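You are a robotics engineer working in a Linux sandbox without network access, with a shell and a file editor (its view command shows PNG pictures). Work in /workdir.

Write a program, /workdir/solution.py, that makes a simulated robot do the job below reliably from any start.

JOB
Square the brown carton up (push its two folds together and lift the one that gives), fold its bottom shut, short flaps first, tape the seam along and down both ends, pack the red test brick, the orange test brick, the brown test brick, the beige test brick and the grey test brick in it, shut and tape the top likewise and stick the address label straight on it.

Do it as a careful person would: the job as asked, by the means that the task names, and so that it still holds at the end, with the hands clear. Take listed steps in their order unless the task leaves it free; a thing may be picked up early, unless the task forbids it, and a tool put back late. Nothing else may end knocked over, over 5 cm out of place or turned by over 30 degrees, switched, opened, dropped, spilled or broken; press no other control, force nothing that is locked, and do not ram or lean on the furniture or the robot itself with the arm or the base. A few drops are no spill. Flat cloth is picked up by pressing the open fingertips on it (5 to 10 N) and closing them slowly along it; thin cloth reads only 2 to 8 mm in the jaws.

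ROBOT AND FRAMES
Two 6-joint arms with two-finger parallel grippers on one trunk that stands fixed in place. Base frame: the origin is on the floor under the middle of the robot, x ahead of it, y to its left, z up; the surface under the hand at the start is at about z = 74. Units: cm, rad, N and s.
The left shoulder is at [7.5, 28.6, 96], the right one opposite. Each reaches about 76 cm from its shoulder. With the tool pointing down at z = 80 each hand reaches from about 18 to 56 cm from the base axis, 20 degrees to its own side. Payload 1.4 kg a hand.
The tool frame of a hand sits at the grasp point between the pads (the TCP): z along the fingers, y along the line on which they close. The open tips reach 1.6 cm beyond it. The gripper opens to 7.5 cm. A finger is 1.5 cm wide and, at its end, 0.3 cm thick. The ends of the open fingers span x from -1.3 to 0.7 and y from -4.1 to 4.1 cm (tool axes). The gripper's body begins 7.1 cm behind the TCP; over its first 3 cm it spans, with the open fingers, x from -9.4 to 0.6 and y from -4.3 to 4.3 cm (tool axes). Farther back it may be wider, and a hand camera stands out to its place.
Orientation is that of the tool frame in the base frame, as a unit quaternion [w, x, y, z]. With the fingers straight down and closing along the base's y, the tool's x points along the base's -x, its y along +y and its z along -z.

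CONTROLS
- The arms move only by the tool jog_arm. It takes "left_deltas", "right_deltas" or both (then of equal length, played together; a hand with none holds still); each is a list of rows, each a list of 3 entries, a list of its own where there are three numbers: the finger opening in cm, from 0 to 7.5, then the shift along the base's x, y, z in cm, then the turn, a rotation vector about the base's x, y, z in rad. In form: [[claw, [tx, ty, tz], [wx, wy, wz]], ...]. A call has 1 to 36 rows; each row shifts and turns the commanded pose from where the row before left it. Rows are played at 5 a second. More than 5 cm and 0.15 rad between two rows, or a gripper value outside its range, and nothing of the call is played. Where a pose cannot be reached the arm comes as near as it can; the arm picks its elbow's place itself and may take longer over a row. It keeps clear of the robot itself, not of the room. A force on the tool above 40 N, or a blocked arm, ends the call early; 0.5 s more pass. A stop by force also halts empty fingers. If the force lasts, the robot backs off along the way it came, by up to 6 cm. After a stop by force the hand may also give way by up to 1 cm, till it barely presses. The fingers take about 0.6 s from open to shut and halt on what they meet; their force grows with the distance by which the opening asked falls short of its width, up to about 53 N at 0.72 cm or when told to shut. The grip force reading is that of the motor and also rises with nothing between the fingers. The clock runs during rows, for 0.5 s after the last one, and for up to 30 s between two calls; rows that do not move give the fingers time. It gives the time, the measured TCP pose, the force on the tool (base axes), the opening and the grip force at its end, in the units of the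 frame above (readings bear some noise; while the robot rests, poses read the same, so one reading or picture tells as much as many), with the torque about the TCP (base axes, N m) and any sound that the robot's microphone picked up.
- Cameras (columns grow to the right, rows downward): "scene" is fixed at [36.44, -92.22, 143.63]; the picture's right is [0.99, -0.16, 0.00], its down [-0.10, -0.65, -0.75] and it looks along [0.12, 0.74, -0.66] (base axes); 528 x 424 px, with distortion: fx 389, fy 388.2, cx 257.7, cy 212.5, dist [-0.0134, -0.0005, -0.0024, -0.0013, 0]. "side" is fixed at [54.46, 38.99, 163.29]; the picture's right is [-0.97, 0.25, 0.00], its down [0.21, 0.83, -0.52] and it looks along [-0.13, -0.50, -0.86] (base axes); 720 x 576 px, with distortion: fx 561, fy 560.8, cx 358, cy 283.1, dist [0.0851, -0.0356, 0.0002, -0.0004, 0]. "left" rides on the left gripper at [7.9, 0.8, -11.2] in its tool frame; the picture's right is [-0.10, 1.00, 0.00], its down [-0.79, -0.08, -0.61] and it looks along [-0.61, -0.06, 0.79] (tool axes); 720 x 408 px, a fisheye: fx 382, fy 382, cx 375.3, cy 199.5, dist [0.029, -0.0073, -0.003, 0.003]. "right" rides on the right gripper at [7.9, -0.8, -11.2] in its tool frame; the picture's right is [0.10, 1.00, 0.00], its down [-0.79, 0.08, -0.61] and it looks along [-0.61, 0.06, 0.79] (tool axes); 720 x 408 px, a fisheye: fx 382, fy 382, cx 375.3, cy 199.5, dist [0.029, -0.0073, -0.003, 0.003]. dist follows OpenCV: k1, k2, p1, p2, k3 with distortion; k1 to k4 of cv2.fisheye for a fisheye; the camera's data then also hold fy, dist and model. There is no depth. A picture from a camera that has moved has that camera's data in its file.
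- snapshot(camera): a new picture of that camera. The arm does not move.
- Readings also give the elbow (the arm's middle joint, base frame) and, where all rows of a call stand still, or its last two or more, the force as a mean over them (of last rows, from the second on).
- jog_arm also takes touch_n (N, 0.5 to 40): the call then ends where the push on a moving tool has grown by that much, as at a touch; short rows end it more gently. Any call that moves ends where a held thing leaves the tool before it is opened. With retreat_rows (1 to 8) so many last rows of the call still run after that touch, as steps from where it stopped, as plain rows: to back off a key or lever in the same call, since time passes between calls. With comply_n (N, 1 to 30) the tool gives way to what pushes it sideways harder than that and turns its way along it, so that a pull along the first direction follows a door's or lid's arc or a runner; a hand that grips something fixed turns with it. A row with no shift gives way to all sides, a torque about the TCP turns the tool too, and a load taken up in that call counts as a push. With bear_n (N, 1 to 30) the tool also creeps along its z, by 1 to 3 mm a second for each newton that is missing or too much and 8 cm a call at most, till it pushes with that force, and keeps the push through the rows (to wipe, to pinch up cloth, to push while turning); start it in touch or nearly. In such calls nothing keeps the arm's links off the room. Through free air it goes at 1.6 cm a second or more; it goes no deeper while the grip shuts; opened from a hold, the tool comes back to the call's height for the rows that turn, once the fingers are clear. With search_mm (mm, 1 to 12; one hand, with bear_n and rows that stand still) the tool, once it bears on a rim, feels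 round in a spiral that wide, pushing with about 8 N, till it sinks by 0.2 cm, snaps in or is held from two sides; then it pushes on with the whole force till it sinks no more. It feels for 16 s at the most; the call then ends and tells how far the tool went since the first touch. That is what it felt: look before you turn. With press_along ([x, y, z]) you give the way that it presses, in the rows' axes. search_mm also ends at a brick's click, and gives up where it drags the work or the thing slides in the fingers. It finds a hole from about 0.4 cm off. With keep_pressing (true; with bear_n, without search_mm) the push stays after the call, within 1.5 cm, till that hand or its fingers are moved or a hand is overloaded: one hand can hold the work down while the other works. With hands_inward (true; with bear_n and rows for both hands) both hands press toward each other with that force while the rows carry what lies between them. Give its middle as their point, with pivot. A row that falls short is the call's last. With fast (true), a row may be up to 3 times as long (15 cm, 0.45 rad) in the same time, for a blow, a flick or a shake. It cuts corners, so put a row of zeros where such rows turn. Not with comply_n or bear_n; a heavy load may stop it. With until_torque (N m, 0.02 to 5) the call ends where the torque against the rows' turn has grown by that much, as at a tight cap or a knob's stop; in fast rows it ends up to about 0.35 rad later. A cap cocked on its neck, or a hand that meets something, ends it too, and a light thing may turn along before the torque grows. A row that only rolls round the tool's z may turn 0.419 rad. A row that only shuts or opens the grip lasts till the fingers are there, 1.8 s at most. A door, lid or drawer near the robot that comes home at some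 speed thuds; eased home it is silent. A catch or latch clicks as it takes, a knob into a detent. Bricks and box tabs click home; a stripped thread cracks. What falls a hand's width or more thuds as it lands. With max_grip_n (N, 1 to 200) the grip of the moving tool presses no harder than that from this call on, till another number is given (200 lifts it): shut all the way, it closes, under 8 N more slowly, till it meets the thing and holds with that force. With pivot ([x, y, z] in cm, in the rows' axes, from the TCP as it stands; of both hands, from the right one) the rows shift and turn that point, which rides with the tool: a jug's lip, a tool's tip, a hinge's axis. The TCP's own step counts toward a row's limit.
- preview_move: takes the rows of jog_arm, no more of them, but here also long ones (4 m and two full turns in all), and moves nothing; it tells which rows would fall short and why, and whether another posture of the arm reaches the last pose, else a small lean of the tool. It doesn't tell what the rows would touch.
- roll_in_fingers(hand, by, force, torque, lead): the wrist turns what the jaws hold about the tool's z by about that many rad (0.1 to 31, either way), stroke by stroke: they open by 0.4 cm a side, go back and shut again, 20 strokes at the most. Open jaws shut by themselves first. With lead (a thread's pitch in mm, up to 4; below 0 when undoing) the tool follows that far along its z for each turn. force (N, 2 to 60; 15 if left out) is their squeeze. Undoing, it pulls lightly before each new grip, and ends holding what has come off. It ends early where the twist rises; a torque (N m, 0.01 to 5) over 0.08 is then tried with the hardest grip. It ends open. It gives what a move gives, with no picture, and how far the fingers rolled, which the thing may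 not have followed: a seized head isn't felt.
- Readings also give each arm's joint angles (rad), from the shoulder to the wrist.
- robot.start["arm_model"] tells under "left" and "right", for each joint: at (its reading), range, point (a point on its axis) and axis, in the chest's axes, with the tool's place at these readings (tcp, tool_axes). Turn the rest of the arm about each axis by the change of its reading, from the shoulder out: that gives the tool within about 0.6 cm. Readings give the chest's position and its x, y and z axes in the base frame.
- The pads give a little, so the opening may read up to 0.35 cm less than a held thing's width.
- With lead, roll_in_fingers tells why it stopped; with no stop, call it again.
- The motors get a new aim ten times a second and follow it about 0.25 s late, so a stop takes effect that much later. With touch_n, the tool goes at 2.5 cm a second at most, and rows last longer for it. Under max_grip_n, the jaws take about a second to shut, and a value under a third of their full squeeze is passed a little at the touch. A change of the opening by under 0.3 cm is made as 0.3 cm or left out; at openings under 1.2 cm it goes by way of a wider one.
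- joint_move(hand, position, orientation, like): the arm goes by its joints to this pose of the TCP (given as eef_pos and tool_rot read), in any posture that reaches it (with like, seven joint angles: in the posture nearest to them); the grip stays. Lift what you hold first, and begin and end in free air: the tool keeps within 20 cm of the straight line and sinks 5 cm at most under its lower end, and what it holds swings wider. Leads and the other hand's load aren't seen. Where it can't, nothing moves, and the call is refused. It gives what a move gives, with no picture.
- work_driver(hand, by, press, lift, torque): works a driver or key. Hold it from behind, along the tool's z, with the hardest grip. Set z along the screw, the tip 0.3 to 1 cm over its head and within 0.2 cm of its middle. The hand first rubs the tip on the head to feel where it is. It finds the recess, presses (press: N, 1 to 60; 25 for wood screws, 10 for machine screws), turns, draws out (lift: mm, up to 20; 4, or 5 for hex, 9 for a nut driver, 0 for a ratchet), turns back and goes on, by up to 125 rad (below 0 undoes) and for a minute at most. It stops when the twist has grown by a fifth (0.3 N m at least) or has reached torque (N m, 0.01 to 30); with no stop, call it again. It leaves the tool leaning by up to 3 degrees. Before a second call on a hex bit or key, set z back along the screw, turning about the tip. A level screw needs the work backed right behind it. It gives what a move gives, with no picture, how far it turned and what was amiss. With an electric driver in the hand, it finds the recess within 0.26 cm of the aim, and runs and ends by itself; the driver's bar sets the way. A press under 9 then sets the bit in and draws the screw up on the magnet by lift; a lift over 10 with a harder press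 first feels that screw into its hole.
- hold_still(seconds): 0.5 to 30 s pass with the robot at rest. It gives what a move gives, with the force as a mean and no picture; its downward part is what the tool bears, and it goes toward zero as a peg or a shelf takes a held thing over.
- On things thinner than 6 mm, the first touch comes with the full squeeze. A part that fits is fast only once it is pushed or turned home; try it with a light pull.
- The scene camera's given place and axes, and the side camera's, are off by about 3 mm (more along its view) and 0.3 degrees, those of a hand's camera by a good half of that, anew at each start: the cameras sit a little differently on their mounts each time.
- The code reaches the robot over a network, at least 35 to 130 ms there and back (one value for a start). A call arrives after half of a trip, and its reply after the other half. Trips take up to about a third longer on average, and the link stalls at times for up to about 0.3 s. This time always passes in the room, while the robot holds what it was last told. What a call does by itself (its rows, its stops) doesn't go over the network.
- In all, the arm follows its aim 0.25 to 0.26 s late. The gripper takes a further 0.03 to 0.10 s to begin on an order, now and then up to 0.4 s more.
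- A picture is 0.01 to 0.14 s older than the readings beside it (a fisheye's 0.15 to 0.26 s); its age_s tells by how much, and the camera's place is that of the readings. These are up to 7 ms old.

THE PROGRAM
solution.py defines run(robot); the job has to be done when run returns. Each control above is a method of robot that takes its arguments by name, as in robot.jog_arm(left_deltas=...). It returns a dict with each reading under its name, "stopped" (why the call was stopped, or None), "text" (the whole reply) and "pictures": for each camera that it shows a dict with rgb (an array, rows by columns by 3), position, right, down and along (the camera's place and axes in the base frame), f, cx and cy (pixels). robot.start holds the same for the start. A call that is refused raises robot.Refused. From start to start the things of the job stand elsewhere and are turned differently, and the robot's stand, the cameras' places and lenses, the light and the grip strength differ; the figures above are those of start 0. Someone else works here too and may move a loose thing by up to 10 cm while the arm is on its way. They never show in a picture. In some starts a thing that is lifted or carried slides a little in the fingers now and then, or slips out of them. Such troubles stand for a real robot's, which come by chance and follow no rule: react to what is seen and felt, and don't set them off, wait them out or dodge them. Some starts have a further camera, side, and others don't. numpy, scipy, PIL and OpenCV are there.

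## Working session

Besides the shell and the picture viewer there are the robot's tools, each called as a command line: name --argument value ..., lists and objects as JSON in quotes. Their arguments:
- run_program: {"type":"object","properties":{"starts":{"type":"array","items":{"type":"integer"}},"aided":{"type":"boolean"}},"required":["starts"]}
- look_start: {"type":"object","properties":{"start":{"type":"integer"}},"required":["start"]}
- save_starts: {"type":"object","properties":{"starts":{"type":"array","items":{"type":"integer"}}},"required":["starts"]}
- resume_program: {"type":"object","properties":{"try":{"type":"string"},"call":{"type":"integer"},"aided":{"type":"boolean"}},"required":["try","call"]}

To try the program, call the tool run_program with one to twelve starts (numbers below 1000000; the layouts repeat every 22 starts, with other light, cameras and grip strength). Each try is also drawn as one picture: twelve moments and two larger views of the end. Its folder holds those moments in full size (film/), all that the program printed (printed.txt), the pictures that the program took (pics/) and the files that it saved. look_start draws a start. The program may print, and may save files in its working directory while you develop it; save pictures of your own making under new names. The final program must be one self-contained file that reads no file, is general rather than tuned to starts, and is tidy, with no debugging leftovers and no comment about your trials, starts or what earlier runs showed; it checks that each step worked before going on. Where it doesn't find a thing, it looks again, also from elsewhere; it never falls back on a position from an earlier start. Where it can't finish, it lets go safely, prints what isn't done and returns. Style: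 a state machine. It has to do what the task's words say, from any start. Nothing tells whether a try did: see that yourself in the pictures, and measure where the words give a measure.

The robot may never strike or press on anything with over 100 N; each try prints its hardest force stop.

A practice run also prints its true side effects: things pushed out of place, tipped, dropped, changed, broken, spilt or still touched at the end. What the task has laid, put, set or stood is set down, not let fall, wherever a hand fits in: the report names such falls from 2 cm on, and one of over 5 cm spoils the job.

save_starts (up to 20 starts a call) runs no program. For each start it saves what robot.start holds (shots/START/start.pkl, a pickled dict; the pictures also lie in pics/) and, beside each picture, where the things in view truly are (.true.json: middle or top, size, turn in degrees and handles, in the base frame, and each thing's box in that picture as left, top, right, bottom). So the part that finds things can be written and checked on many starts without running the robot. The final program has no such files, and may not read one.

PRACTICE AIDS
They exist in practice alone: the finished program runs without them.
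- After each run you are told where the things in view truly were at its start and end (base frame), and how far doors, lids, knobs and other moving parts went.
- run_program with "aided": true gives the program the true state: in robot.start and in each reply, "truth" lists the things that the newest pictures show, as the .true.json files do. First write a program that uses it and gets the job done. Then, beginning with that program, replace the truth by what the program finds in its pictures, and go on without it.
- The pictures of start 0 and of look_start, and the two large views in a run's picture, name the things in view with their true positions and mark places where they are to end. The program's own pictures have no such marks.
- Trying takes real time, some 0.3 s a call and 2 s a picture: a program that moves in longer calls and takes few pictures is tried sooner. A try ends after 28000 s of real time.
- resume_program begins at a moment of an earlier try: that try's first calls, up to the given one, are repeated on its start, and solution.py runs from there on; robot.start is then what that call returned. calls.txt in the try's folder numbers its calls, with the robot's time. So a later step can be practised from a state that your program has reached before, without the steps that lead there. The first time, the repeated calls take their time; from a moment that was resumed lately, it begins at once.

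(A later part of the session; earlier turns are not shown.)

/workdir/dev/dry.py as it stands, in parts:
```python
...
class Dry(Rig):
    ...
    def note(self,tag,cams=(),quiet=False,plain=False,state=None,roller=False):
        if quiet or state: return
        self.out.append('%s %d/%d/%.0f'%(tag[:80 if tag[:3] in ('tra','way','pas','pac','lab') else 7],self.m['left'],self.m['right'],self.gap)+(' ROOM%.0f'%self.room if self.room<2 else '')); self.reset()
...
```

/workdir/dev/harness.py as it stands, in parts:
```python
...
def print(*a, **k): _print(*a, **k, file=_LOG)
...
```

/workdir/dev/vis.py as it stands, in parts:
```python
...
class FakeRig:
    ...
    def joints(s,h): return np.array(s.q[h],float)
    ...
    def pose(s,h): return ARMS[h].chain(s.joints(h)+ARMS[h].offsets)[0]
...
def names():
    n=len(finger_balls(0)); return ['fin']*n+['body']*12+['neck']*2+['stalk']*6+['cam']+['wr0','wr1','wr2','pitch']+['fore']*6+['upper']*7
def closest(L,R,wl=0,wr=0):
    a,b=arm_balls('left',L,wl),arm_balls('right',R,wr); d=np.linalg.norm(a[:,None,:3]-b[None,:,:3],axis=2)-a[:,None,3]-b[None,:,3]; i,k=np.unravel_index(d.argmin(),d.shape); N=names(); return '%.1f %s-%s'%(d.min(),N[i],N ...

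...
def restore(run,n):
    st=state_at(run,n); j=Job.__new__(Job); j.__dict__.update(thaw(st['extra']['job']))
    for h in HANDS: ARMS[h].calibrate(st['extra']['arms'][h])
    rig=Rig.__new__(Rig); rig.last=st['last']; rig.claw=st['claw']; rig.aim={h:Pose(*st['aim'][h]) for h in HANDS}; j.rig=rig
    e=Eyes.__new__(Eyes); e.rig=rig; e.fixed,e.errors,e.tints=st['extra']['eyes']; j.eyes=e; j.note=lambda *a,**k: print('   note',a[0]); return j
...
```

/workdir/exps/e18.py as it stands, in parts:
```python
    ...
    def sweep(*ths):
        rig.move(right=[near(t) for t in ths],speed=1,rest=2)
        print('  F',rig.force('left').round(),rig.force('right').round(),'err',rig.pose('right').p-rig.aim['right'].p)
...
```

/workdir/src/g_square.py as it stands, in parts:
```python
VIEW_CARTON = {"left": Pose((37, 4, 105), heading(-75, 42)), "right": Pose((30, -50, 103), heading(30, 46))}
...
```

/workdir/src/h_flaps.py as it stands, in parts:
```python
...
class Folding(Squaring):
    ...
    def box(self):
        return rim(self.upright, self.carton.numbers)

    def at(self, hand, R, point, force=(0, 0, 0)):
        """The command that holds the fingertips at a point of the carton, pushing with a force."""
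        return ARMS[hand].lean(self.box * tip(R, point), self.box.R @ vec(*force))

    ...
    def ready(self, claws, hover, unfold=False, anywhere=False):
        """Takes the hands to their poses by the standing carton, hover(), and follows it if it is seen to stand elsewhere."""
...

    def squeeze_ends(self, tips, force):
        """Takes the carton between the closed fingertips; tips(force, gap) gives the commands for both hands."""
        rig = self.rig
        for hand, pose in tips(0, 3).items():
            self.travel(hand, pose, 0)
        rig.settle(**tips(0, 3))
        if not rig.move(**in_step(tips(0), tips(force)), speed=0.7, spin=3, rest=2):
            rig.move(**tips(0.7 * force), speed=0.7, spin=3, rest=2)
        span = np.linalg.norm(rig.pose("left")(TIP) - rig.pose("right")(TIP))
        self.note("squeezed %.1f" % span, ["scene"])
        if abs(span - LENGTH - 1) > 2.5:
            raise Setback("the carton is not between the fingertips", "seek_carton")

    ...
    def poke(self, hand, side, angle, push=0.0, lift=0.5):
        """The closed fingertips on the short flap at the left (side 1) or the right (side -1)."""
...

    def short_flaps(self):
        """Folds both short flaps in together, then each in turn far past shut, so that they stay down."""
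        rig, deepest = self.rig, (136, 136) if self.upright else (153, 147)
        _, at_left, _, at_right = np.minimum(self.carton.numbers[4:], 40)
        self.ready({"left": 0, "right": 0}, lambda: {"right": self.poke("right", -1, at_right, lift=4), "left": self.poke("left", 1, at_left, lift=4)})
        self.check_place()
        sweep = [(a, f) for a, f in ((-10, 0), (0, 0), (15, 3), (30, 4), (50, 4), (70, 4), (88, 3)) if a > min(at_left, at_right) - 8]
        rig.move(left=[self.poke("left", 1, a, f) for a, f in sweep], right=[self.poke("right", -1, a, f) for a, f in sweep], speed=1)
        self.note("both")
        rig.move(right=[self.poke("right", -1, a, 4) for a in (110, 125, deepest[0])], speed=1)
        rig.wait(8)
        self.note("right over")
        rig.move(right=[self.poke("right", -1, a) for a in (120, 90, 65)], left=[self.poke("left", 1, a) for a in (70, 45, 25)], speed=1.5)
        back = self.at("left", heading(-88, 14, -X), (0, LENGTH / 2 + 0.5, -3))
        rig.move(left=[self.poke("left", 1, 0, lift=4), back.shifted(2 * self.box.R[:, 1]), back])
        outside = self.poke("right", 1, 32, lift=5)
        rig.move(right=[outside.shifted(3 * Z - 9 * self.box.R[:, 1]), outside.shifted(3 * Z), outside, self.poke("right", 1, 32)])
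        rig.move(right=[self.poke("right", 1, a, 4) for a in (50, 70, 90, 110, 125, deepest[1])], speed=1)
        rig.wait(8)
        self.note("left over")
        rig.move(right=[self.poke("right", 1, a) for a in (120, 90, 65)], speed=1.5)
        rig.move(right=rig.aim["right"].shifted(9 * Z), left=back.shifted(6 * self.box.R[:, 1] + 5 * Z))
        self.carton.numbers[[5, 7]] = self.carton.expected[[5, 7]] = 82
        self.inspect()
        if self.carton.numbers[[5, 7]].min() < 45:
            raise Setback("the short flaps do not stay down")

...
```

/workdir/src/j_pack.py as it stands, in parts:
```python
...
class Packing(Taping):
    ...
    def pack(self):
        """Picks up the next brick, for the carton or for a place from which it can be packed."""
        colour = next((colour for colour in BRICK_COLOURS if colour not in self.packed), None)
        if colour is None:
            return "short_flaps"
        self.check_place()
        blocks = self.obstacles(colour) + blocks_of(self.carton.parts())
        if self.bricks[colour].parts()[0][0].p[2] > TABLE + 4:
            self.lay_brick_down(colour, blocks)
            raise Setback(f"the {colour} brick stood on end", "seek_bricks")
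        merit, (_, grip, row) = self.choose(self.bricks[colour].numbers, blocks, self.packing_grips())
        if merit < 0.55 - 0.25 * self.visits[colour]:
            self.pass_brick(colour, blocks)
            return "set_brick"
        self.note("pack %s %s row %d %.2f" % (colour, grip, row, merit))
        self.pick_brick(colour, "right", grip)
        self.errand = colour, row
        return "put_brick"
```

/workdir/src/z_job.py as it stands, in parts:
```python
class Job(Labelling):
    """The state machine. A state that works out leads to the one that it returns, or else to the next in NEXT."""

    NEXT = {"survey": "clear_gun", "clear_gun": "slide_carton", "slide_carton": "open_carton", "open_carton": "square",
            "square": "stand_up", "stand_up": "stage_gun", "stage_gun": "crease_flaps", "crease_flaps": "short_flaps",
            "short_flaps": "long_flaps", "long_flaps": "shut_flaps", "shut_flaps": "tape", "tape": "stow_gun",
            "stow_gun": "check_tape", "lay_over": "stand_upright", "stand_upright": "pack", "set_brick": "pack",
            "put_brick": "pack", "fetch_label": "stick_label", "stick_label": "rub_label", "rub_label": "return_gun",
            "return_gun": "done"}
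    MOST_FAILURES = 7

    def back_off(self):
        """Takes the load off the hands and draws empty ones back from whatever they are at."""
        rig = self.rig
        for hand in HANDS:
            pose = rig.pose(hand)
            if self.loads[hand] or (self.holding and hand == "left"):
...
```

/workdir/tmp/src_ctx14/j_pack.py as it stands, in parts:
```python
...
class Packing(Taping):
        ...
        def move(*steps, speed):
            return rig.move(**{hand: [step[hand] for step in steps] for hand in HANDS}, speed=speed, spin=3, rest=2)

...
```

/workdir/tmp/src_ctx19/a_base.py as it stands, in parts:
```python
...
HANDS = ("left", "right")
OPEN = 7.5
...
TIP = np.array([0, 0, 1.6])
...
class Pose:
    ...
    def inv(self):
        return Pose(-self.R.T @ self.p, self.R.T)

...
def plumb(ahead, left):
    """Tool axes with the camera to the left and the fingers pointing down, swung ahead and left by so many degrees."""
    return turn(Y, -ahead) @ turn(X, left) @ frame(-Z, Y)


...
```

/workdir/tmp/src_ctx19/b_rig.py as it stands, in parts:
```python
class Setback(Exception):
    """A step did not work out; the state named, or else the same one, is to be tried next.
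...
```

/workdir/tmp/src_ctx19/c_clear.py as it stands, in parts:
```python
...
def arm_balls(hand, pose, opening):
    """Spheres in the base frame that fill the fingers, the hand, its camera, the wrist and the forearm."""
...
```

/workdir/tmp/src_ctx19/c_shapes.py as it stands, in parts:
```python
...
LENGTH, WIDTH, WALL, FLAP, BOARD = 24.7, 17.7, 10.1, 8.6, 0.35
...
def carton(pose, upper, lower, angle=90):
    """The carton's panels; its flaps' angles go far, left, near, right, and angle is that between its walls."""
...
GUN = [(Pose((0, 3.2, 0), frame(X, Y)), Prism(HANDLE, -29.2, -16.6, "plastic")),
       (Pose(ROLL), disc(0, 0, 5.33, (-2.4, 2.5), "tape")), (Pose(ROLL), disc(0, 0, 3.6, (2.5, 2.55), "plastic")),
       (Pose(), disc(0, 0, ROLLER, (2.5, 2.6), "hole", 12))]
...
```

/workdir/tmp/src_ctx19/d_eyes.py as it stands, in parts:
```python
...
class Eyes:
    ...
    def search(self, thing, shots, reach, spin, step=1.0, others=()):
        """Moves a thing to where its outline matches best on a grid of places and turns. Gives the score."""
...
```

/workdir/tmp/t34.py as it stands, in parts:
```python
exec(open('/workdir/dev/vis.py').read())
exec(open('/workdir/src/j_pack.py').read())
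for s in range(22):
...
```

```bash
cd /workdir && cat > tmp/t83.py <<'E'
exec(open('/workdir/dev/vis.py').read())
import re,os
for f in sorted(glob.glob('runs/08*/log.txt')):
    run=f.split('/')[1]; out=[]
    for l in open(f):
        m=re.search(r'TRUE #(\d+) both',l)
        if m:
            j=restore(run,int(m[1])); L,R=(j.box.inv()(j.rig.pose(h)(TIP)) for h in HANDS); out.append('%s %s %s %.1f'%(j.upright,L.round(1),R.round(1),L[1]-R[1]))
    print(run,' | '.join(out))
E
python3 tmp/t83.py; grep -n "LONG\b.*=\|SHORT\b.*=\|^LENGTH\|^SPREAD" src/c_shapes.py; sed -n 1,165p src/c_shapes.py | grep -n "def carton" -A32
```

```text
080_start266 False [0.1 5.5 1.9] [ 0.3 -6.3  1.1] 11.9 | True [0.4 5.6 0.9] [ 0.4 -6.8  0.5] 12.4
080_start276 False [-0.2  5.3  1.1] [-0.4 -6.2  0.6] 11.5 | True [0.1 6.  0.8] [ 0.2 -6.1  0.7] 12.1
080_start279 False [-0.1  5.6  1.4] [-0.1 -6.2  1. ] 11.8 | True [0.7 5.7 1. ] [ 0.4 -6.2  0.9] 11.9
080_start284 False [-0.2  5.6  1. ] [-0.1 -6.   0.2] 11.6 | True [0.4 5.9 0.7] [ 0.4 -6.5  0.8] 12.3
081_start267 False [-0.   5.8  0.1] [-0.3 -5.9  0.8] 11.7 | True [0.3 5.9 1.2] [ 0.2 -5.9  1. ] 11.7
081_start271 False [-0.1  5.7  0.7] [ 0.3 -6.5  0.9] 12.2 | True [0.6 5.8 0.9] [ 0.3 -6.4  0.6] 12.2
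081_start273 False [-0.3  5.5  1.2] [-0.3 -5.9  1.1] 11.4 | True [0.1 7.4 5.5] [  0.2 -19.6   6.5] 27.0 | True [0.1 7.5 4.9] [ -0.1 -19.4   7. ] 26.9 | True [0.6 5.9 0.7] [ 0.1 -6.2  1.1] 12.2
081_start274 False [-0.2  5.8  0.4] [-0.2 -6.2  0.2] 11.9 | True [0.4 5.9 0.8] [ 0.4 -6.6  1.1] 12.5
79:LENGTH, WIDTH, WALL, FLAP, BOARD = 24.7, 17.7, 10.1, 8.6, 0.35
80:SHORT, LONG = 12.2, 8.7  # from the middle to the hinges of the short and the long flaps
84:SPREAD, SHUT = (0, 0, 0, 0), (90, 90, 90, 90)
87:def carton(pose, upper, lower, angle=90):
88-    """The carton's panels; its flaps' angles go far, left, near, right, and angle is that between its walls."""
89-    across = 17 * (turn(Z, angle) @ -Y)
90-    near_left, near_right = vec(-8.5, 12, 0), vec(-8.5, -12, 0)
91-    corners = (near_right + across, near_left + across, near_left, near_right)
92-    parts = []
93-    for i in range(4):
94-        a, b = corners[i], corners[(i + 1) % 4]
95-        out = unit(np.cross(b - a, Z))
96-        wall = pose * Pose((a + b) / 2 + BOARD / 2 * out, frame(Z, out))
97-        sunk = BOARD * (i % 2)
98-        parts += [(wall, WALLS[i % 2]), (wall * Pose(-sunk * Z, turn(Y, -upper[i])), FLAPS[i % 2]),
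99-                  (wall * Pose((sunk - WALL) * Z, turn(Y, 180 + lower[i])), FLAPS[i % 2])]
100-    return parts
101-
102-
103-LYING = Pose((-WALL / 2, 0, WIDTH / 2), turn(Y, -90))  # the carton's frame above the middle of the wall it lies on
104-
105-BRICK = vec(9.0, 4.2, 3.2)
106-BRICK_COLOURS = ("red", "orange", "brown", "beige", "grey")
107-BRICK_BODIES = {c: slab(*np.outer(BRICK, (-0.5, 0.5)), c, 0.6) for c in BRICK_COLOURS}
108-BRICK_HOLES = [disc(x, 0, 0.7, (1.58, 1.62), "hole", 10) for x in (-2.6, 0, 2.6)]
109-STANCES = {"flat": np.eye(3), "on its side": turn(X, 90), "on end": turn(Y, 90)}
110-
111-
112-def brick(pose, colour):
113-    return [(pose, part) for part in (BRICK_BODIES[colour], *BRICK_HOLES)]
114-
115-
116-# The gun's frame lies in its roller: x from the handle towards the roller, y towards the roll.
117-ROLLER, ROLL, BALANCE = 1.2, vec(-10.45, 5.9, 0), vec(-12, 5, 0)
118-HANDLE = [(a * x, a * y) for a in (1, -1) for x, y in ((1.05, -1.3), (1.05, 1.3), (0.75, 1.6), (-0.75, 1.6))]
119-GUN = [(Pose((0, 3.2, 0), frame(X, Y)), Prism(HANDLE, -29.2, -16.6, "plastic")),
```

```bash
cd /workdir && python3 - <<'E'
p='src/h_flaps.py'; s=open(p).read()
s=s.replace('''    def short_flaps(self):
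''','''    def between_long_flaps(self, across, height=5.7, push=0.0):
        return self.at("right", plumb(17 + across / 2, 0), (across, 1.5, height), (push, 0, 0))

    def spread_flaps(self):
        """A long flap that leans inward blocks the short ones, so the right fingertips bend both long ones out a little."""
        rig, inside = self.rig, self.between_long_flaps
        self.ready({"left": OPEN, "right": 0}, lambda: {"left": VIEW_CARTON["left"], "right": inside(0, 12)})
        for side, index in ((1, 4), (-1, 6)):
            if -6 - 3 * self.visits["spread_flaps"] < self.carton.numbers[index] < 30:
                rig.move(right=[inside(0), inside(7 * side), inside(10.6 * side, push=4 * side)], speed=1.2, rest=3)
                self.note("spread")
                rig.move(right=inside(0), speed=2)
                self.carton.numbers[index] = -6
        rig.move(right=inside(0, 12), speed=2)

    def short_flaps(self):
''')
s=s.replace('''        rig.move(left=[self.poke("left", 1, a, f) for a, f in sweep], right=[self.poke("right", -1, a, f) for a, f in sweep], speed=1)
        self.note("both")
''','''        for part, widest in ((sweep[:-2], 19.5), (sweep[-2:], 15)):
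            rig.move(left=[self.poke("left", 1, a, f) for a, f in part], right=[self.poke("right", -1, a, f) for a, f in part], speed=1)
            self.note("both %.1f" % self.span())
            if self.span() > widest:
                raise Setback("the short flaps do not give", "seek_carton", then="spread_flaps" if self.upright else "crease_flaps")
''')
s=s.replace('''        span = np.linalg.norm(rig.pose("left")(TIP) - rig.pose("right")(TIP))
        self.note("squeezed %.1f" % span, ["scene"])
        if abs(span - LENGTH - 1) > 2.5:''','''        self.note("squeezed %.1f" % self.span())
        if abs(self.span() - LENGTH - 1) > 2.5:''')
s=s.replace('''    def squeeze_ends(self, tips, force):''','''    def span(self):
        """How far apart the fingertips of the two hands are."""
        return np.linalg.norm(self.rig.pose("left")(TIP) - self.rig.pose("right")(TIP))

    def squeeze_ends(self, tips, force):''')
open(p,'w').write(s)
p='src/j_pack.py'; s=open(p).read()
s=s.replace('''            return "short_flaps"''','''            return "spread_flaps"''')
open(p,'w').write(s)
p='src/z_job.py'; s=open(p).read()
s=s.replace('''            "put_brick": "pack", "fetch_label": "stick_label", "stick_label": "rub_label", "rub_label": "return_gun",
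            "return_gun": "done"}''','''            "put_brick": "pack", "spread_flaps": "short_flaps", "fetch_label": "stick_label", "stick_label": "rub_label",
            "rub_label": "return_gun", "return_gun": "done"}''')
open(p,'w').write(s)
E
cat dev/dry.py; cat > tmp/t84.py <<'E'
exec(open('/workdir/dev/vis.py').read())
N=names()
for run,ns in (('081_start273',(653,654,655,656,660,661,662,664)),):
  for n in ns:
    j=restore(run,n); L,R=j.rig.pose('left'),j.rig.pose('right')
    a=arm_balls('left',L,0); G=R*j.gun_grip.inv()
    out=[]
    for i,(p,pr) in enumerate(GUN):
        P=(G*p)(pr.points); d=np.linalg.norm(a[:,None,:3]-P[None],axis=2)-a[:,3:]; k=np.unravel_index(d.argmin(),d.shape); out.append('%d:%.1f %s'%(i,d.min(),N[k[0]]))
    print(n,closest(L,R,0,2.2),out,(j.box.inv()*G).p.round(1), j.rig.joints('left').round(), j.rig.last['text'].count('leant'))
E
python3 tmp/t84.py; sed -n 116,130p src/c_shapes.py
```

```text
exec(open('/workdir/dev/lib.py').read())
def bdist(a,b): return (np.linalg.norm(a[:,None,:3]-b[None,:,:3],axis=2)-a[:,None,3]-b[None,:,3]).min()
class Dry(Rig):
    """Plays paths on paper: least joint margin and hand-hand gap per note."""
    def __init__(self,left=None,right=None):
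        self.aim={'left':left or Pose((40,22,102),heading(-60,30)),'right':right or Pose((33,-48,103),heading(0,45))}; self.claw={h:0 for h in HANDS}; self.reset(); self.heard=Counter(); self.stops=0; self.last={'text':'','stopped':None}; self.rows=0
    def reset(self): self.m={h:99 for h in HANDS}; self.gap=99; self.room=99
    job=None
    def pose(self,h): return self.aim[h]
    def width(self,h): return self.claw[h]
    def wait(self,s): self.rows+=5*s
    def settle(self,**k): pass
    def play(self,paths):
        n=max(len(p) for p in paths.values()); paths=self.even({h:list(p)+[p[-1]]*(n-len(p)) for h,p in paths.items()}); n=max(len(p) for p in paths.values()); self.rows+=n+3
        for i in range(n):
            for h,p in paths.items(): self.aim[h],self.claw[h]=p[i]; self.m[h]=min(self.m[h],ARMS[h].margin(p[i][0]))
            if i%2==0 or i==n-1:
                b=[arm_balls(h,self.aim[h],self.claw[h]) for h in HANDS]; self.gap=min(self.gap,bdist(*b))
                if self.job: self.room=min(self.room,clearance(np.vstack(b),self.job.obstacles()+ROOM[1:]))
        return True
    def note(self,tag,cams=(),quiet=False,plain=False,state=None,roller=False):
        if quiet or state: return
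        self.out.append('%s %d/%d/%.0f'%(tag[:80 if tag[:3] in ('tra','way','pas','pac','lab') else 7],self.m['left'],self.m['right'],self.gap)+(' ROOM%.0f'%self.room if self.room<2 else '')); self.reset()
    out=[]
def dry(**k):
    r=Dry(**k); r.out=[]; j=Job.__new__(Job); j.rig=r; j.note=r.note; j.loads={h:[] for h in HANDS}; j.gun_grip=None; j.upright=False; j.packed={}; j.holding=False; j.seams=0; j.tries=0; j.visits=Counter(); j.failures=Counter(); return j,r
653 9.4 fore-fin ['0:6.5 fore', '1:7.1 body', '2:12.3 body', '3:8.4 fin'] [-0.5 11.5  1.1] [34. 70. 55. -6. 24. 25.] 0
654 8.0 upper-fin ['0:5.1 fore', '1:7.9 body', '2:13.0 body', '3:10.4 fin'] [-1.1 14.5  0.8] [34. 70. 55. -6. 24. 25.] 1
655 7.9 upper-fin ['0:5.0 fore', '1:7.8 body', '2:12.9 body', '3:10.0 fin'] [-0.9 14.1  1.4] [34. 70. 55. -6. 24. 25.] 1
656 8.0 upper-fin ['0:4.9 fore', '1:7.5 body', '2:12.7 body', '3:9.7 fin'] [-0.7 13.9  1.7] [34. 70. 55. -6. 24. 25.] 1
660 8.2 fore-fin ['0:4.7 fore', '1:5.3 body', '2:10.4 body', '3:8.9 fin'] [ 1.4 15.5 -1.4] [34. 70. 55. -6. 24. 25.] 1
661 9.1 fore-fin ['0:5.7 fore', '1:6.1 fin', '2:11.1 body', '3:8.6 fin'] [ 0.3 13.  -1.4] [33. 70. 55. -6. 24. 25.] 0
662 10.5 fore-fin ['0:7.3 fore', '1:5.3 fin', '2:10.4 fin', '3:10.5 fin'] [-0.3 13.  -5.6] [33. 70. 55. -6. 24. 25.] 0
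664 8.2 fore-fin ['0:4.4 upper', '1:5.2 body', '2:10.4 body', '3:9.7 fin'] [ 1.4 16.4 -2.1] [34. 70. 55. -6. 24. 25.] 0
# The gun's frame lies in its roller: x from the handle towards the roller, y towards the roll.
ROLLER, ROLL, BALANCE = 1.2, vec(-10.45, 5.9, 0), vec(-12, 5, 0)
HANDLE = [(a * x, a * y) for a in (1, -1) for x, y in ((1.05, -1.3), (1.05, 1.3), (0.75, 1.6), (-0.75, 1.6))]
GUN = [(Pose((0, 3.2, 0), frame(X, Y)), Prism(HANDLE, -29.2, -16.6, "plastic")),
       (Pose(ROLL), disc(0, 0, 5.33, (-2.4, 2.5), "tape")), (Pose(ROLL), disc(0, 0, 3.6, (2.5, 2.55), "plastic")),
       (Pose(), disc(0, 0, ROLLER, (2.5, 2.6), "hole", 12))]

LABEL = slab((-5.7, 5.7), (-3.8, 3.8), (-0.02, 0.02), "white")
LABEL_HEIGHT, FEEDER = 7.5, vec(11.8, 12, 7.5)


def gun_lying(x, y, yaw):
    """The gun on its side with the middle of its roll at a place on the table."""
    return level((x, y, TABLE + 2.9), yaw) * Pose(-ROLL)
```

```bash
cd /workdir && diff -r tmp/src_ctx19 src | head -300 && cat tmp/t41.py && cat tmp/full.py
```

```text
diff -r tmp/src_ctx19/g_square.py src/g_square.py
198a199,200
>         if rig.width("right") < 0.12:
>             raise Setback("the flap has slipped out of the fingers", "seek_carton")
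diff -r tmp/src_ctx19/h_flaps.py src/h_flaps.py
75,76c75,80
<     def squeeze_ends(self, tips):
<         """Takes the carton between the closed fingertips; tips(squeeze, gap) gives the commands for both hands."""
---
>     def span(self):
>         """How far apart the fingertips of the two hands are."""
>         return np.linalg.norm(self.rig.pose("left")(TIP) - self.rig.pose("right")(TIP))
> 
>     def squeeze_ends(self, tips, force):
>         """Takes the carton between the closed fingertips; tips(force, gap) gives the commands for both hands."""
81,84c85,88
<         rig.move(**in_step(tips(0), tips(9)), speed=0.7, spin=3, rest=2)
<         span = np.linalg.norm(rig.pose("left")(TIP) - rig.pose("right")(TIP))
<         self.note("squeezed %.1f" % span, ["scene"])
<         if abs(span - LENGTH - 1) > 2.5:
---
>         if not rig.move(**in_step(tips(0), tips(force)), speed=0.7, spin=3, rest=2):
>             rig.move(**tips(0.7 * force), speed=0.7, spin=3, rest=2)
>         self.note("squeezed %.1f" % self.span())
>         if abs(self.span() - LENGTH - 1) > 2.5:
95c99
<         self.squeeze_ends(tips)
---
>         self.squeeze_ends(tips, 8)
97c101
<         self.rig.move(**tips(9), speed=0.8, spin=2, rest=3)
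---
>         self.rig.move(**tips(8), speed=0.8, spin=2, rest=3)
140a145,159
>     def between_long_flaps(self, across, height=5.7, push=0.0):
>         return self.at("right", plumb(17 + across / 2, 0), (across, 1.5, height), (push, 0, 0))
> 
>     def spread_flaps(self):
>         """A long flap that leans inward blocks the short ones, so the right fingertips bend both long ones out a little."""
>         rig, inside = self.rig, self.between_long_flaps
>         self.ready({"left": OPEN, "right": 0}, lambda: {"left": VIEW_CARTON["left"], "right": inside(0, 12)})
>         for side, index in ((1, 4), (-1, 6)):
>             if -6 - 3 * self.visits["spread_flaps"] < self.carton.numbers[index] < 30:
>                 rig.move(right=[inside(0), inside(7 * side), inside(10.6 * side, push=4 * side)], speed=1.2, rest=3)
>                 self.note("spread")
>                 rig.move(right=inside(0), speed=2)
>                 self.carton.numbers[index] = -6
>         rig.move(right=inside(0, 12), speed=2)
> 
148,149c167,171
<         rig.move(left=[self.poke("left", 1, a, f) for a, f in sweep], right=[self.poke("right", -1, a, f) for a, f in sweep], speed=1)
<         self.note("both")
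---
>         for part, widest in ((sweep[:-2], 19.5), (sweep[-2:], 15)):
>             rig.move(left=[self.poke("left", 1, a, f) for a, f in part], right=[self.poke("right", -1, a, f) for a, f in part], speed=1)
>             self.note("both %.1f" % self.span())
>             if self.span() > widest:
>                 raise Setback("the short flaps do not give", "seek_carton", then="spread_flaps" if self.upright else "crease_flaps")
diff -r tmp/src_ctx19/j_pack.py src/j_pack.py
38c38
<         self.squeeze_ends(lambda *push: at_end_walls(self.box * Pose((-6.5, 0, -5)), (-115, 20), (20, 22), *push))
---
>         self.squeeze_ends(lambda *push: at_end_walls(self.box * Pose((-6.5, 0, -5)), (-115, 20), (20, 22), *push), 9)
227c227
<             return "short_flaps"
---
>             return "spread_flaps"
diff -r tmp/src_ctx19/z_job.py src/z_job.py
10,11c10,11
<             "put_brick": "pack", "fetch_label": "stick_label", "stick_label": "rub_label", "rub_label": "return_gun",
<             "return_gun": "done"}
---
>             "put_brick": "pack", "spread_flaps": "short_flaps", "fetch_label": "stick_label", "stick_label": "rub_label",
>             "rub_label": "return_gun", "return_gun": "done"}
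26,28c26,30
<         """Pictures from all cameras, with the hands named a little farther from their poses at each new attempt."""
<         for hand, pose in views.items():
<             self.travel(hand, pose.shifted(vec(-2, 0, 1.5) * (self.tries % 4)), None if self.loads[hand] else OPEN)
---
>         """Pictures from all cameras, with the hands named a little farther from their poses at each new attempt.
> 
>         The hand whose pose is farther from the other arm goes first."""
>         for hand in sorted(views, key=lambda h: -min(apart(self.balls(h, views[h]), self.balls(other(h), self.rig.aim[other(h)])), 10)):
>             self.travel(hand, views[hand].shifted(vec(-2, 0, 1.5) * (self.tries % 4)), None if self.loads[hand] else OPEN)
exec(open('/workdir/dev/vis.py').read())
class E:
    errors={}
    def shoot(s,*a): return [0]
    def fit(s,t,*a,**k): pass
    def refind(s,*a,**k): return True
def run(s,u,d=(0,0,0),parts='lt'):
    j,r=dry_standing(s,u); j.eyes=E(); r.width=lambda h:0.27; j.carton.numbers[3]=90; j.carton.numbers[4:]=0; j.carton.numbers[:3]+=d; j.check_place=lambda *a:0
    if 's' in parts: j.short_flaps()
    else: j.carton.numbers[[5,7]]=90
    if 'l' in parts: j.long_flaps()
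    else: j.carton.numbers[[4,6]]=50
    true={}; r.pose=lambda h: true.get(h) or r.aim[h]
    play=r.play
    def fake(paths,**o):
        ok=play(paths,**o)
        if 'right' in paths and len(paths['right'])==17: true['right']=j.astride(0)
        else: true.pop('right',0)
        return ok
    r.play=fake; true['left']=None
    ready=j.ready
    def rdy(claws,hover,**k):
        ready(claws,hover,**k)
        if list(claws)==['left']: true['left']=j.at_corner(0,0)
    j.ready=rdy
    def bd(pose,*f): true['left']=pose; j.rest=pose; j.brace(*f)
    j.bear_down=bd
    j.shut_flaps()
    j.give_way=lambda s:0; j.roller_place=lambda: vec(0,-END,1)
    class H(Counter):
        def __getitem__(s,k): s.n=getattr(s,'n',0)+2; return s.n if k=='rip' else s.n%4
    r.heard=H()
    j.tape(); true.clear(); j.stow_gun()
    return j,r
if __name__=='__main__':
  for s,u in ((4,0),(5,0),(4,1),(5,1)):
    j,r=run(s,u,parts='sl')
    r.pose=lambda h:r.aim[h].shifted(j.box.R[:,1]*(3.3 if h=='left' else -3.3))
    j.carton.numbers[:3]+=(2,-4,10); j.broken_off=0; j.shift_carton(); j.note('shifted')
    if not u: j.lay_over(); j.stand_upright()
    print(s,u,'|'.join(r.out))
def experiment(spy, rig):
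    job = make_job(spy, rig); spy.stop.update(states=(), fails=6)
    state = job.work(); print('== END', state, '#%d' % spy.n)
    if state == 'done': job.leave()
    job.report(state)
```

```bash
cd /workdir && cat src/h_flaps.py
```

```text
CREASE = 45
DRIFT = vec(-1.3, -1.6, 4)  # how the carton gives while its short flaps are creased
CORNER = 5.5  # the opening with which the left hand fits round the carton's edge


def on_flap(out, angle, radius, lift=0.0):
    """A point over a flap's outer face and that face's normal, in the carton's frame.

    out is the way that the flap's wall faces; angle is 0 for an open flap and 90 for a shut one."""
    hinge = LONG * out if out[0] else SHORT * out - 0.4 * Z
    fold = turn(np.cross(out, Z), angle)
    return hinge + fold @ (radius * Z + lift * out), fold @ out


def at_end_walls(axis, left, right, squeeze=9.0, gap=0.0):
    """Commands for the closed fingertips to squeeze the end walls along the y of a frame; left and right are headings."""
    poses = {"right": (-1, heading(*right) @ turn(Z, 30)), "left": (1, heading(*left) @ turn(Z, 20))}
    return {hand: ARMS[hand].lean(axis * tip(R, (0, side * (LENGTH / 2 + 0.55 + gap), 0)), axis.R @ vec(0, -side * squeeze, 0.07 * squeeze))
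            for hand, (side, R) in poses.items()}


def in_step(*steps):
    return {hand: [step[hand] for step in steps] for hand in HANDS}


class Folding(Squaring):
    """Folding the upper flaps of the standing carton."""

    @property
    def box(self):
        return rim(self.upright, self.carton.numbers)

    def at(self, hand, R, point, force=(0, 0, 0)):
        """The command that holds the fingertips at a point of the carton, pushing with a force."""
        return ARMS[hand].lean(self.box * tip(R, point), self.box.R @ vec(*force))

    def bearing(self, force):
        """The command with which the left hand bears on the carton with a force, or with as much of it as the soft arm
        allows: an arm that trails its command by more than 9 cm counts as blocked."""
        commands = (ARMS["left"].lean(self.rest, self.box.R @ vec(*force) * share) for share in 0.97 ** np.arange(70))
        return next((command for command in commands if command.gap(self.rig.pose("left"))[0] < 8.0), self.rest)

    def bear_down(self, pose, *force):
        """Makes the left fingertips bear on the carton from where they are read to be."""
        self.rest = pose.shifted(self.rig.pose("left")(TIP) - pose(TIP))
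        self.brace(*force)

    def brace(self, *force):
        if not self.rig.move(left=self.bearing(force), speed=1.2, rest=2):
            raise Setback("the left hand could not bear on the carton", "seek_carton")

    def ready(self, claws, hover, unfold=False, anywhere=False):
        """Takes the hands to their poses by the standing carton, hover(), and follows it if it is seen to stand elsewhere."""
        for _ in range(3):
            if not anywhere:
                self.check_place(14, 25)
            before, poses = self.box, hover()
            for hand, pose in poses.items():
                self.travel(hand, pose, claws[hand])
            self.rig.settle(**poses)
            if not self.look(self.carton, "scene", *poses, count=60, unfold=unfold):
                break
            distance, angle = before.gap(self.box)
            if distance < 2 and angle < 7:
                return
        raise Setback("the carton was not where it had been", "seek_carton")

    def check_place(self, distance=4.5, angle=11):
        """The carton has to stand at the work place; the more often a step has failed, the less exactly."""
        if (on_table(self.carton.numbers).gap(on_table(self.work_place)) > vec(distance, angle) * max(1, self.tries - 1)).any():
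            raise Setback("the carton has strayed from the work place", "shift_carton")

    def span(self):
        """How far apart the fingertips of the two hands are."""
        return np.linalg.norm(self.rig.pose("left")(TIP) - self.rig.pose("right")(TIP))

    def squeeze_ends(self, tips, force):
        """Takes the carton between the closed fingertips; tips(force, gap) gives the commands for both hands."""
        rig = self.rig
        for hand, pose in tips(0, 3).items():
            self.travel(hand, pose, 0)
        rig.settle(**tips(0, 3))
        if not rig.move(**in_step(tips(0), tips(force)), speed=0.7, spin=3, rest=2):
            rig.move(**tips(0.7 * force), speed=0.7, spin=3, rest=2)
        self.note("squeezed %.1f" % self.span())
        if abs(self.span() - LENGTH - 1) > 2.5:
            raise Setback("the carton is not between the fingertips", "seek_carton")

    def shift_carton(self):
        """Slides the carton back to the work place. One whose walls can still shear is drawn by a flap instead."""
        if not self.upright and self.carton.numbers[7] < 50:
            return "crease_flaps"

        def tips(squeeze, gap=0.0):
            return at_end_walls(self.box * Pose((-5.5, 0, -4.5)), (-100, 32), (20, 26), squeeze, gap)

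        self.squeeze_ends(tips, 8)
        self.carton.numbers[:3] = self.work_place
        self.rig.move(**tips(8), speed=0.8, spin=2, rest=3)
        self.rig.move(**in_step(tips(0), tips(0, 3)), speed=1)
        self.inspect()
        return self.broken_off

    def poke(self, hand, side, angle, push=0.0, lift=0.5):
        """The closed fingertips on the short flap at the left (side 1) or the right (side -1)."""
        point, normal = on_flap(side * Y, angle, 6.5, lift)
        if hand == "left":
            R = heading(-88, 24, -X)
        elif side < 0:
            R = plumb(np.interp(angle, [0, 90, 148], [32, 18, 10]), np.interp(angle, [0, 90, 153], [5, -16, -24]))
        else:
            R = plumb(np.interp(angle, [40, 90, 148], [25, 18, 10]), np.interp(angle, [40, 90, 148], [-18, -5, 8]))
        return self.at(hand, R, point, -push * normal)

    def by_right_flap(self, angle, radius=5.0, down=0.0):
        """The right hand with the right short flap between its fingers."""
        R = turn(-X, angle) @ turn(Y, -25) @ frame(-Z, -X)
        pose = self.at("right", R, on_flap(-Y, angle, radius)[0], (0, 0, -down))
        return pose.turned(turn(Z, self.carton.numbers[3] - 90), self.box(-SHORT * Y))

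    def crease_flaps(self):
        """The open tube shears away from a push. So the right hand pinches its short flap, draws the carton by it to the
        work place and bends it in, which wedges the walls square; then the left hand bends the other one as far."""
        rig, (_, at_left, _, at_right) = self.rig, np.minimum(self.carton.numbers[4:], CREASE)
        self.ready({"left": OPEN, "right": 5}, lambda: {"left": VIEW_CARTON["left"], "right": self.by_right_flap(at_right, 11)}, anywhere=True)
        rig.move(right=[self.by_right_flap(at_right, radius) for radius in (10, 5)], speed=1.2)
        rig.grip("right", 0)
        self.note("pinched %.2f" % rig.width("right"))
        if rig.width("right") < 0.12:
            raise Setback("the short flap is not in the fingers", "seek_carton")
        self.carton.numbers[:4] = *(self.work_place - DRIFT), 90
        rig.move(right=self.by_right_flap(at_right, down=0.3), speed=1, spin=3)
        rig.move(right=[self.by_right_flap(angle, down=1.5) for angle in np.linspace(at_right, CREASE + 3, 5)], speed=1, spin=4, rest=2)
        self.note("rolled")
        self.travel("left", self.poke("left", 1, at_left, lift=4.5), 0)
        rig.move(left=[self.poke("left", 1, angle, 3.5) for angle in np.linspace(at_left, CREASE, 4)], speed=1, rest=4)
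        self.note("creased")
        rig.move(left=self.poke("left", 1, 24, lift=4), right=[self.by_right_flap(angle, down=0.5) for angle in (34, 24)], speed=1.2, spin=4)
        rig.grip("right", 4)
        rig.move(right=self.by_right_flap(24, 11), speed=2)
        self.carton.numbers[[0, 1, 2, 5, 7]] = *self.work_place, 24, 24

    def between_long_flaps(self, across, height=5.7, push=0.0):
        return self.at("right", plumb(17 + across / 2, 0), (across, 1.5, height), (push, 0, 0))

    def spread_flaps(self):
        """A long flap that leans inward blocks the short ones, so the right fingertips bend both long ones out a little."""
        rig, inside = self.rig, self.between_long_flaps
        self.ready({"left": OPEN, "right": 0}, lambda: {"left": VIEW_CARTON["left"], "right": inside(0, 12)})
        for side, index in ((1, 4), (-1, 6)):
            if -6 - 3 * self.visits["spread_flaps"] < self.carton.numbers[index] < 30:
                rig.move(right=[inside(0), inside(7 * side), inside(10.6 * side, push=4 * side)], speed=1.2, rest=3)
                self.note("spread")
                rig.move(right=inside(0), speed=2)
                self.carton.numbers[index] = -6
        rig.move(right=inside(0, 12), speed=2)

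    def short_flaps(self):
        """Folds both short flaps in together, then each in turn far past shut, so that they stay down."""
        rig, deepest = self.rig, (136, 136) if self.upright else (153, 147)
        _, at_left, _, at_right = np.minimum(self.carton.numbers[4:], 40)
        self.ready({"left": 0, "right": 0}, lambda: {"right": self.poke("right", -1, at_right, lift=4), "left": self.poke("left", 1, at_left, lift=4)})
        self.check_place()
        sweep = [(a, f) for a, f in ((-10, 0), (0, 0), (15, 3), (30, 4), (50, 4), (70, 4), (88, 3)) if a > min(at_left, at_right) - 8]
        for part, widest in ((sweep[:-2], 19.5), (sweep[-2:], 15)):
            rig.move(left=[self.poke("left", 1, a, f) for a, f in part], right=[self.poke("right", -1, a, f) for a, f in part], speed=1)
            self.note("both %.1f" % self.span())
            if self.span() > widest:
                raise Setback("the short flaps do not give", "seek_carton", then="spread_flaps" if self.upright else "crease_flaps")
        rig.move(right=[self.poke("right", -1, a, 4) for a in (110, 125, deepest[0])], speed=1)
        rig.wait(8)
        self.note("right over")
        rig.move(right=[self.poke("right", -1, a) for a in (120, 90, 65)], left=[self.poke("left", 1, a) for a in (70, 45, 25)], speed=1.5)
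        back = self.at("left", heading(-88, 14, -X), (0, LENGTH / 2 + 0.5, -3))
        rig.move(left=[self.poke("left", 1, 0, lift=4), back.shifted(2 * self.box.R[:, 1]), back])
        outside = self.poke("right", 1, 32, lift=5)
        rig.move(right=[outside.shifted(3 * Z - 9 * self.box.R[:, 1]), outside.shifted(3 * Z), outside, self.poke("right", 1, 32)])
        rig.move(right=[self.poke("right", 1, a, 4) for a in (50, 70, 90, 110, 125, deepest[1])], speed=1)
        rig.wait(8)
        self.note("left over")
        rig.move(right=[self.poke("right", 1, a) for a in (120, 90, 65)], speed=1.5)
        rig.move(right=rig.aim["right"].shifted(9 * Z), left=back.shifted(6 * self.box.R[:, 1] + 5 * Z))
        self.carton.numbers[[5, 7]] = self.carton.expected[[5, 7]] = 82
        self.inspect()
        if self.carton.numbers[[5, 7]].min() < 45:
            raise Setback("the short flaps do not stay down")

    def on_near(self, across, height, dip, force=(0, 0, 0)):
        return self.at("right", heading(12, dip), (across, -3, height), force)

    def on_far(self, angle, lead=0, force=(0, 0, 0), along=8.0):
        """The left hand with the far flap between its fingers, rolled ahead of it by lead degrees."""
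        return self.at("left", turn(-Y, angle + lead) @ heading(-90, 20), on_flap(X, angle, 7)[0] + along * Y, force)

    def over_short_flaps(self, height, push=0.0, across=-3.4):
        """The right hand across both short flaps: its fingertips on the left one and the corner of its body on the right one."""
        return self.at("right", plumb(5, 45), (across, 6, height), (0, 0, -push))

    def roll_far_flap(self, *angles, lead=0, rest=2):
        self.rig.move(left=[self.on_far(angle, lead, (0, 0, -1)) for angle in angles], speed=1, spin=5, rest=rest)

    def pinch_far_flap(self, angle):
        rig = self.rig
        self.ready({"left": OPEN, "right": 0}, lambda: {"right": self.on_near(-13, 8, 45), "left": self.on_far(angle, along=16)}, unfold=True)
        if self.carton.numbers[[5, 7]].min() < 40 and self.tries < 4:
            raise Setback("a short flap stands open", "short_flaps")
        self.check_place()
        rig.move(left=self.on_far(angle), speed=1.5)
        rig.move(left=self.on_far(angle, force=(0, 0, -1)), claws={"left": 0}, rest=3)
        self.note("pinched %.2f" % rig.width("left"))
        if not 0.12 < rig.width("left") < 0.8:
            raise Setback("the far flap is not in the fingers", "seek_carton")

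    def start_far_flap(self):
        """Short flaps that stand a little high jam the long ones. They are held down till the far flap is over them."""
        rig = self.rig
        self.travel("right", self.over_short_flaps(11, across=0.5))
        rig.move(right=self.over_short_flaps(6.5, across=0.5), speed=1.2, rest=2)
        if self.box.inv()(rig.pose("right")(TIP))[2] > 8:
            raise Setback("the right hand did not get between the long flaps", "seek_carton")
        steps = ((3, 0, -1), (1.5, 0, -3.2), (-0.8, 0, -3.4), (-0.8, 5, -3.4))
        rig.move(right=[self.over_short_flaps(*step) for step in steps], speed=0.8, rest=2)
        self.note("bridged", ["left"])
        for angles in ((15, 28), (40, 52)):
            self.roll_far_flap(*angles, lead=6)
            jammed = rig.width("left") > 0.6 or rig.pose("left").gap(self.on_far(angles[-1], 6))[0] > 2.5
            self.note("started w%.2f %.1f" % (rig.width("left"), rig.pose("left").gap(self.on_far(angles[-1], 6))[0]))
            if jammed:
                self.roll_far_flap(*range(angles[0], 0, -15), 0)
                break
        rig.move(right=self.over_short_flaps(11), speed=2)
        if jammed:
            raise Setback("the far flap does not give", "seek_carton", then="short_flaps")

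    def fold_near_flap(self, far, firm):
        """The right fingertips push the near flap shut, against the left hand's pinch, and stay on it."""
        rig = self.rig
        self.travel("right", self.on_near(-12, 7.3, 45))
        self.roll_far_flap(far)
        held = rig.pose("left").inv() * self.box
        for steps in (((-9, 7.3, 45, 2, 0), (-5.5, 6.5, 45, 6, 2), (-3, 4, 50, 4, 5)), ((-3, 0.3, 55, 0, 8),)):
            rig.move(right=[self.on_near(across, height, dip, (ahead * firm, 0, -down)) for across, height, dip, ahead, down in steps],
                     left=[self.on_far(far, force=(-ahead * firm, 0, -1)) for *_, ahead, _ in steps], speed=1, rest=2)
            pinch = (self.box * held.inv())(TIP)
            box = self.box.turned(turn(Z, wrap(yaw_of(rig.pose("left") * held) - yaw_of(self.box))), pinch)
            self.carton.numbers[:3] = *(box.p + rig.pose("left")(TIP) - pinch)[:2], yaw_of(box)
            self.note("follow %s tip %s" % (self.carton.numbers[:3].round(1), self.box.inv()(rig.pose("right")(TIP)).round(1)))
            if self.box.inv()(rig.pose("right")(TIP))[0] < -7:
                raise Setback("the near flap does not give", "seek_carton", then=None if self.upright else "short_flaps")

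    def long_flaps(self):
        """Creases both long flaps, which then stay more than half shut."""
        rig, (far, near) = self.rig, np.minimum(self.carton.numbers[[4, 6]], 55)
        if min(far, near) > 35:
            return
        self.pinch_far_flap(far)
        if far < 25 and self.upright:
            self.start_far_flap()
            far = 48
        far = far if far > 25 else 0
        self.fold_near_flap(far, near < 25)
        self.roll_far_flap(*(angle for angle in (20, 40, 60, 72) if angle > far), lead=6, rest=15)
        self.note("far 72")
        self.roll_far_flap(58, 48, rest=1)
        rig.grip("left", 3)
        rig.move(left=self.on_far(48, along=17), speed=1.5)
        rig.move(right=[self.on_near(-5, 6, 50), self.on_near(-9, 11, 50)], speed=2)
        self.carton.numbers[[4, 6]] = 50

    def astride(self, height, push=0.0):
        """The right fingertips on either side of the seam."""
        return self.at("right", plumb(0, -12 - 1.8 * height), (0, -8, height), (0, 0, -push))

    def at_corner(self, gap, height, force=(0, 0, 0)):
        """The left hand round the upper left edge: one fingertip across the seam and the other against the end wall."""
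        R = heading(-90, 46) @ turn(Z, -90)
        reach = CORNER / 2 * np.abs(R[:, 1])
        return self.at("left", R, vec(-0.5, LENGTH / 2 + gap, BOARD / 2 + height) - reach, force)

    def shut_flaps(self):
        """The right hand presses both long flaps shut, and the left one takes them over."""
        rig = self.rig
        self.ready({"left": CORNER, "right": OPEN}, lambda: {"left": self.at_corner(7, 5), "right": self.astride(9.5)}, unfold=True)
        if self.carton.numbers[[4, 6]].min() < 35:
            raise Setback("the long flaps stand open", "long_flaps")
        self.check_place(2.5, 4)
        steps = ((7.5, 0, OPEN), (6, 0, OPEN), (4.5, 0, OPEN), *zip(np.linspace(3.6, 0.2, 9), np.linspace(1, 14, 9), np.linspace(OPEN, 3.5, 9)))
        rig.play({"right": [(self.astride(height, push), claw) for height, push, claw in (*steps, *steps[-1:] * 5)]})
        self.note("astride %s" % self.box.inv()(rig.pose("right")(TIP)).round(1))
        if abs(self.box.inv()(rig.pose("right")(TIP))[2]) > 1.6:
            raise Setback("the long flaps do not go shut", "seek_carton")
        self.carton.numbers[4:] = 90
        self.ready({"left": CORNER}, lambda: {"left": self.at_corner(3, 2.5)})
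        rig.move(left=[self.at_corner(1, 1.3), self.at_corner(0, 1.3, (0, -2.5, 0)), self.at_corner(0, 0, (0, -2.5, -4))], speed=0.6, rest=2)
        self.note("corner %s" % (self.box.R.T @ (rig.pose("left")(TIP) - self.at_corner(0, 0)(TIP))).round(1))
        if np.linalg.norm(rig.pose("left")(TIP) - self.at_corner(0, 0)(TIP)) > 1.6:
            raise Setback("the left hand missed the carton's edge", "seek_carton")
        self.bear_down(self.at_corner(0, 0), 0, -2.5, -11)
        self.holding = True
        rig.move(right=[self.astride(0), self.astride(7)], speed=1.5)
        self.travel("right", VIEW_CARTON["right"], OPEN)
        seen = self.look(self.carton, "scene", *HANDS, count=60)
        self.note("held %s" % self.box.inv()(rig.pose("left")(TIP)).round(1))
        if not seen or self.carton.numbers[[4, 6]].min() < 70:
            raise Setback("the left hand does not hold both long flaps", "seek_carton")
```

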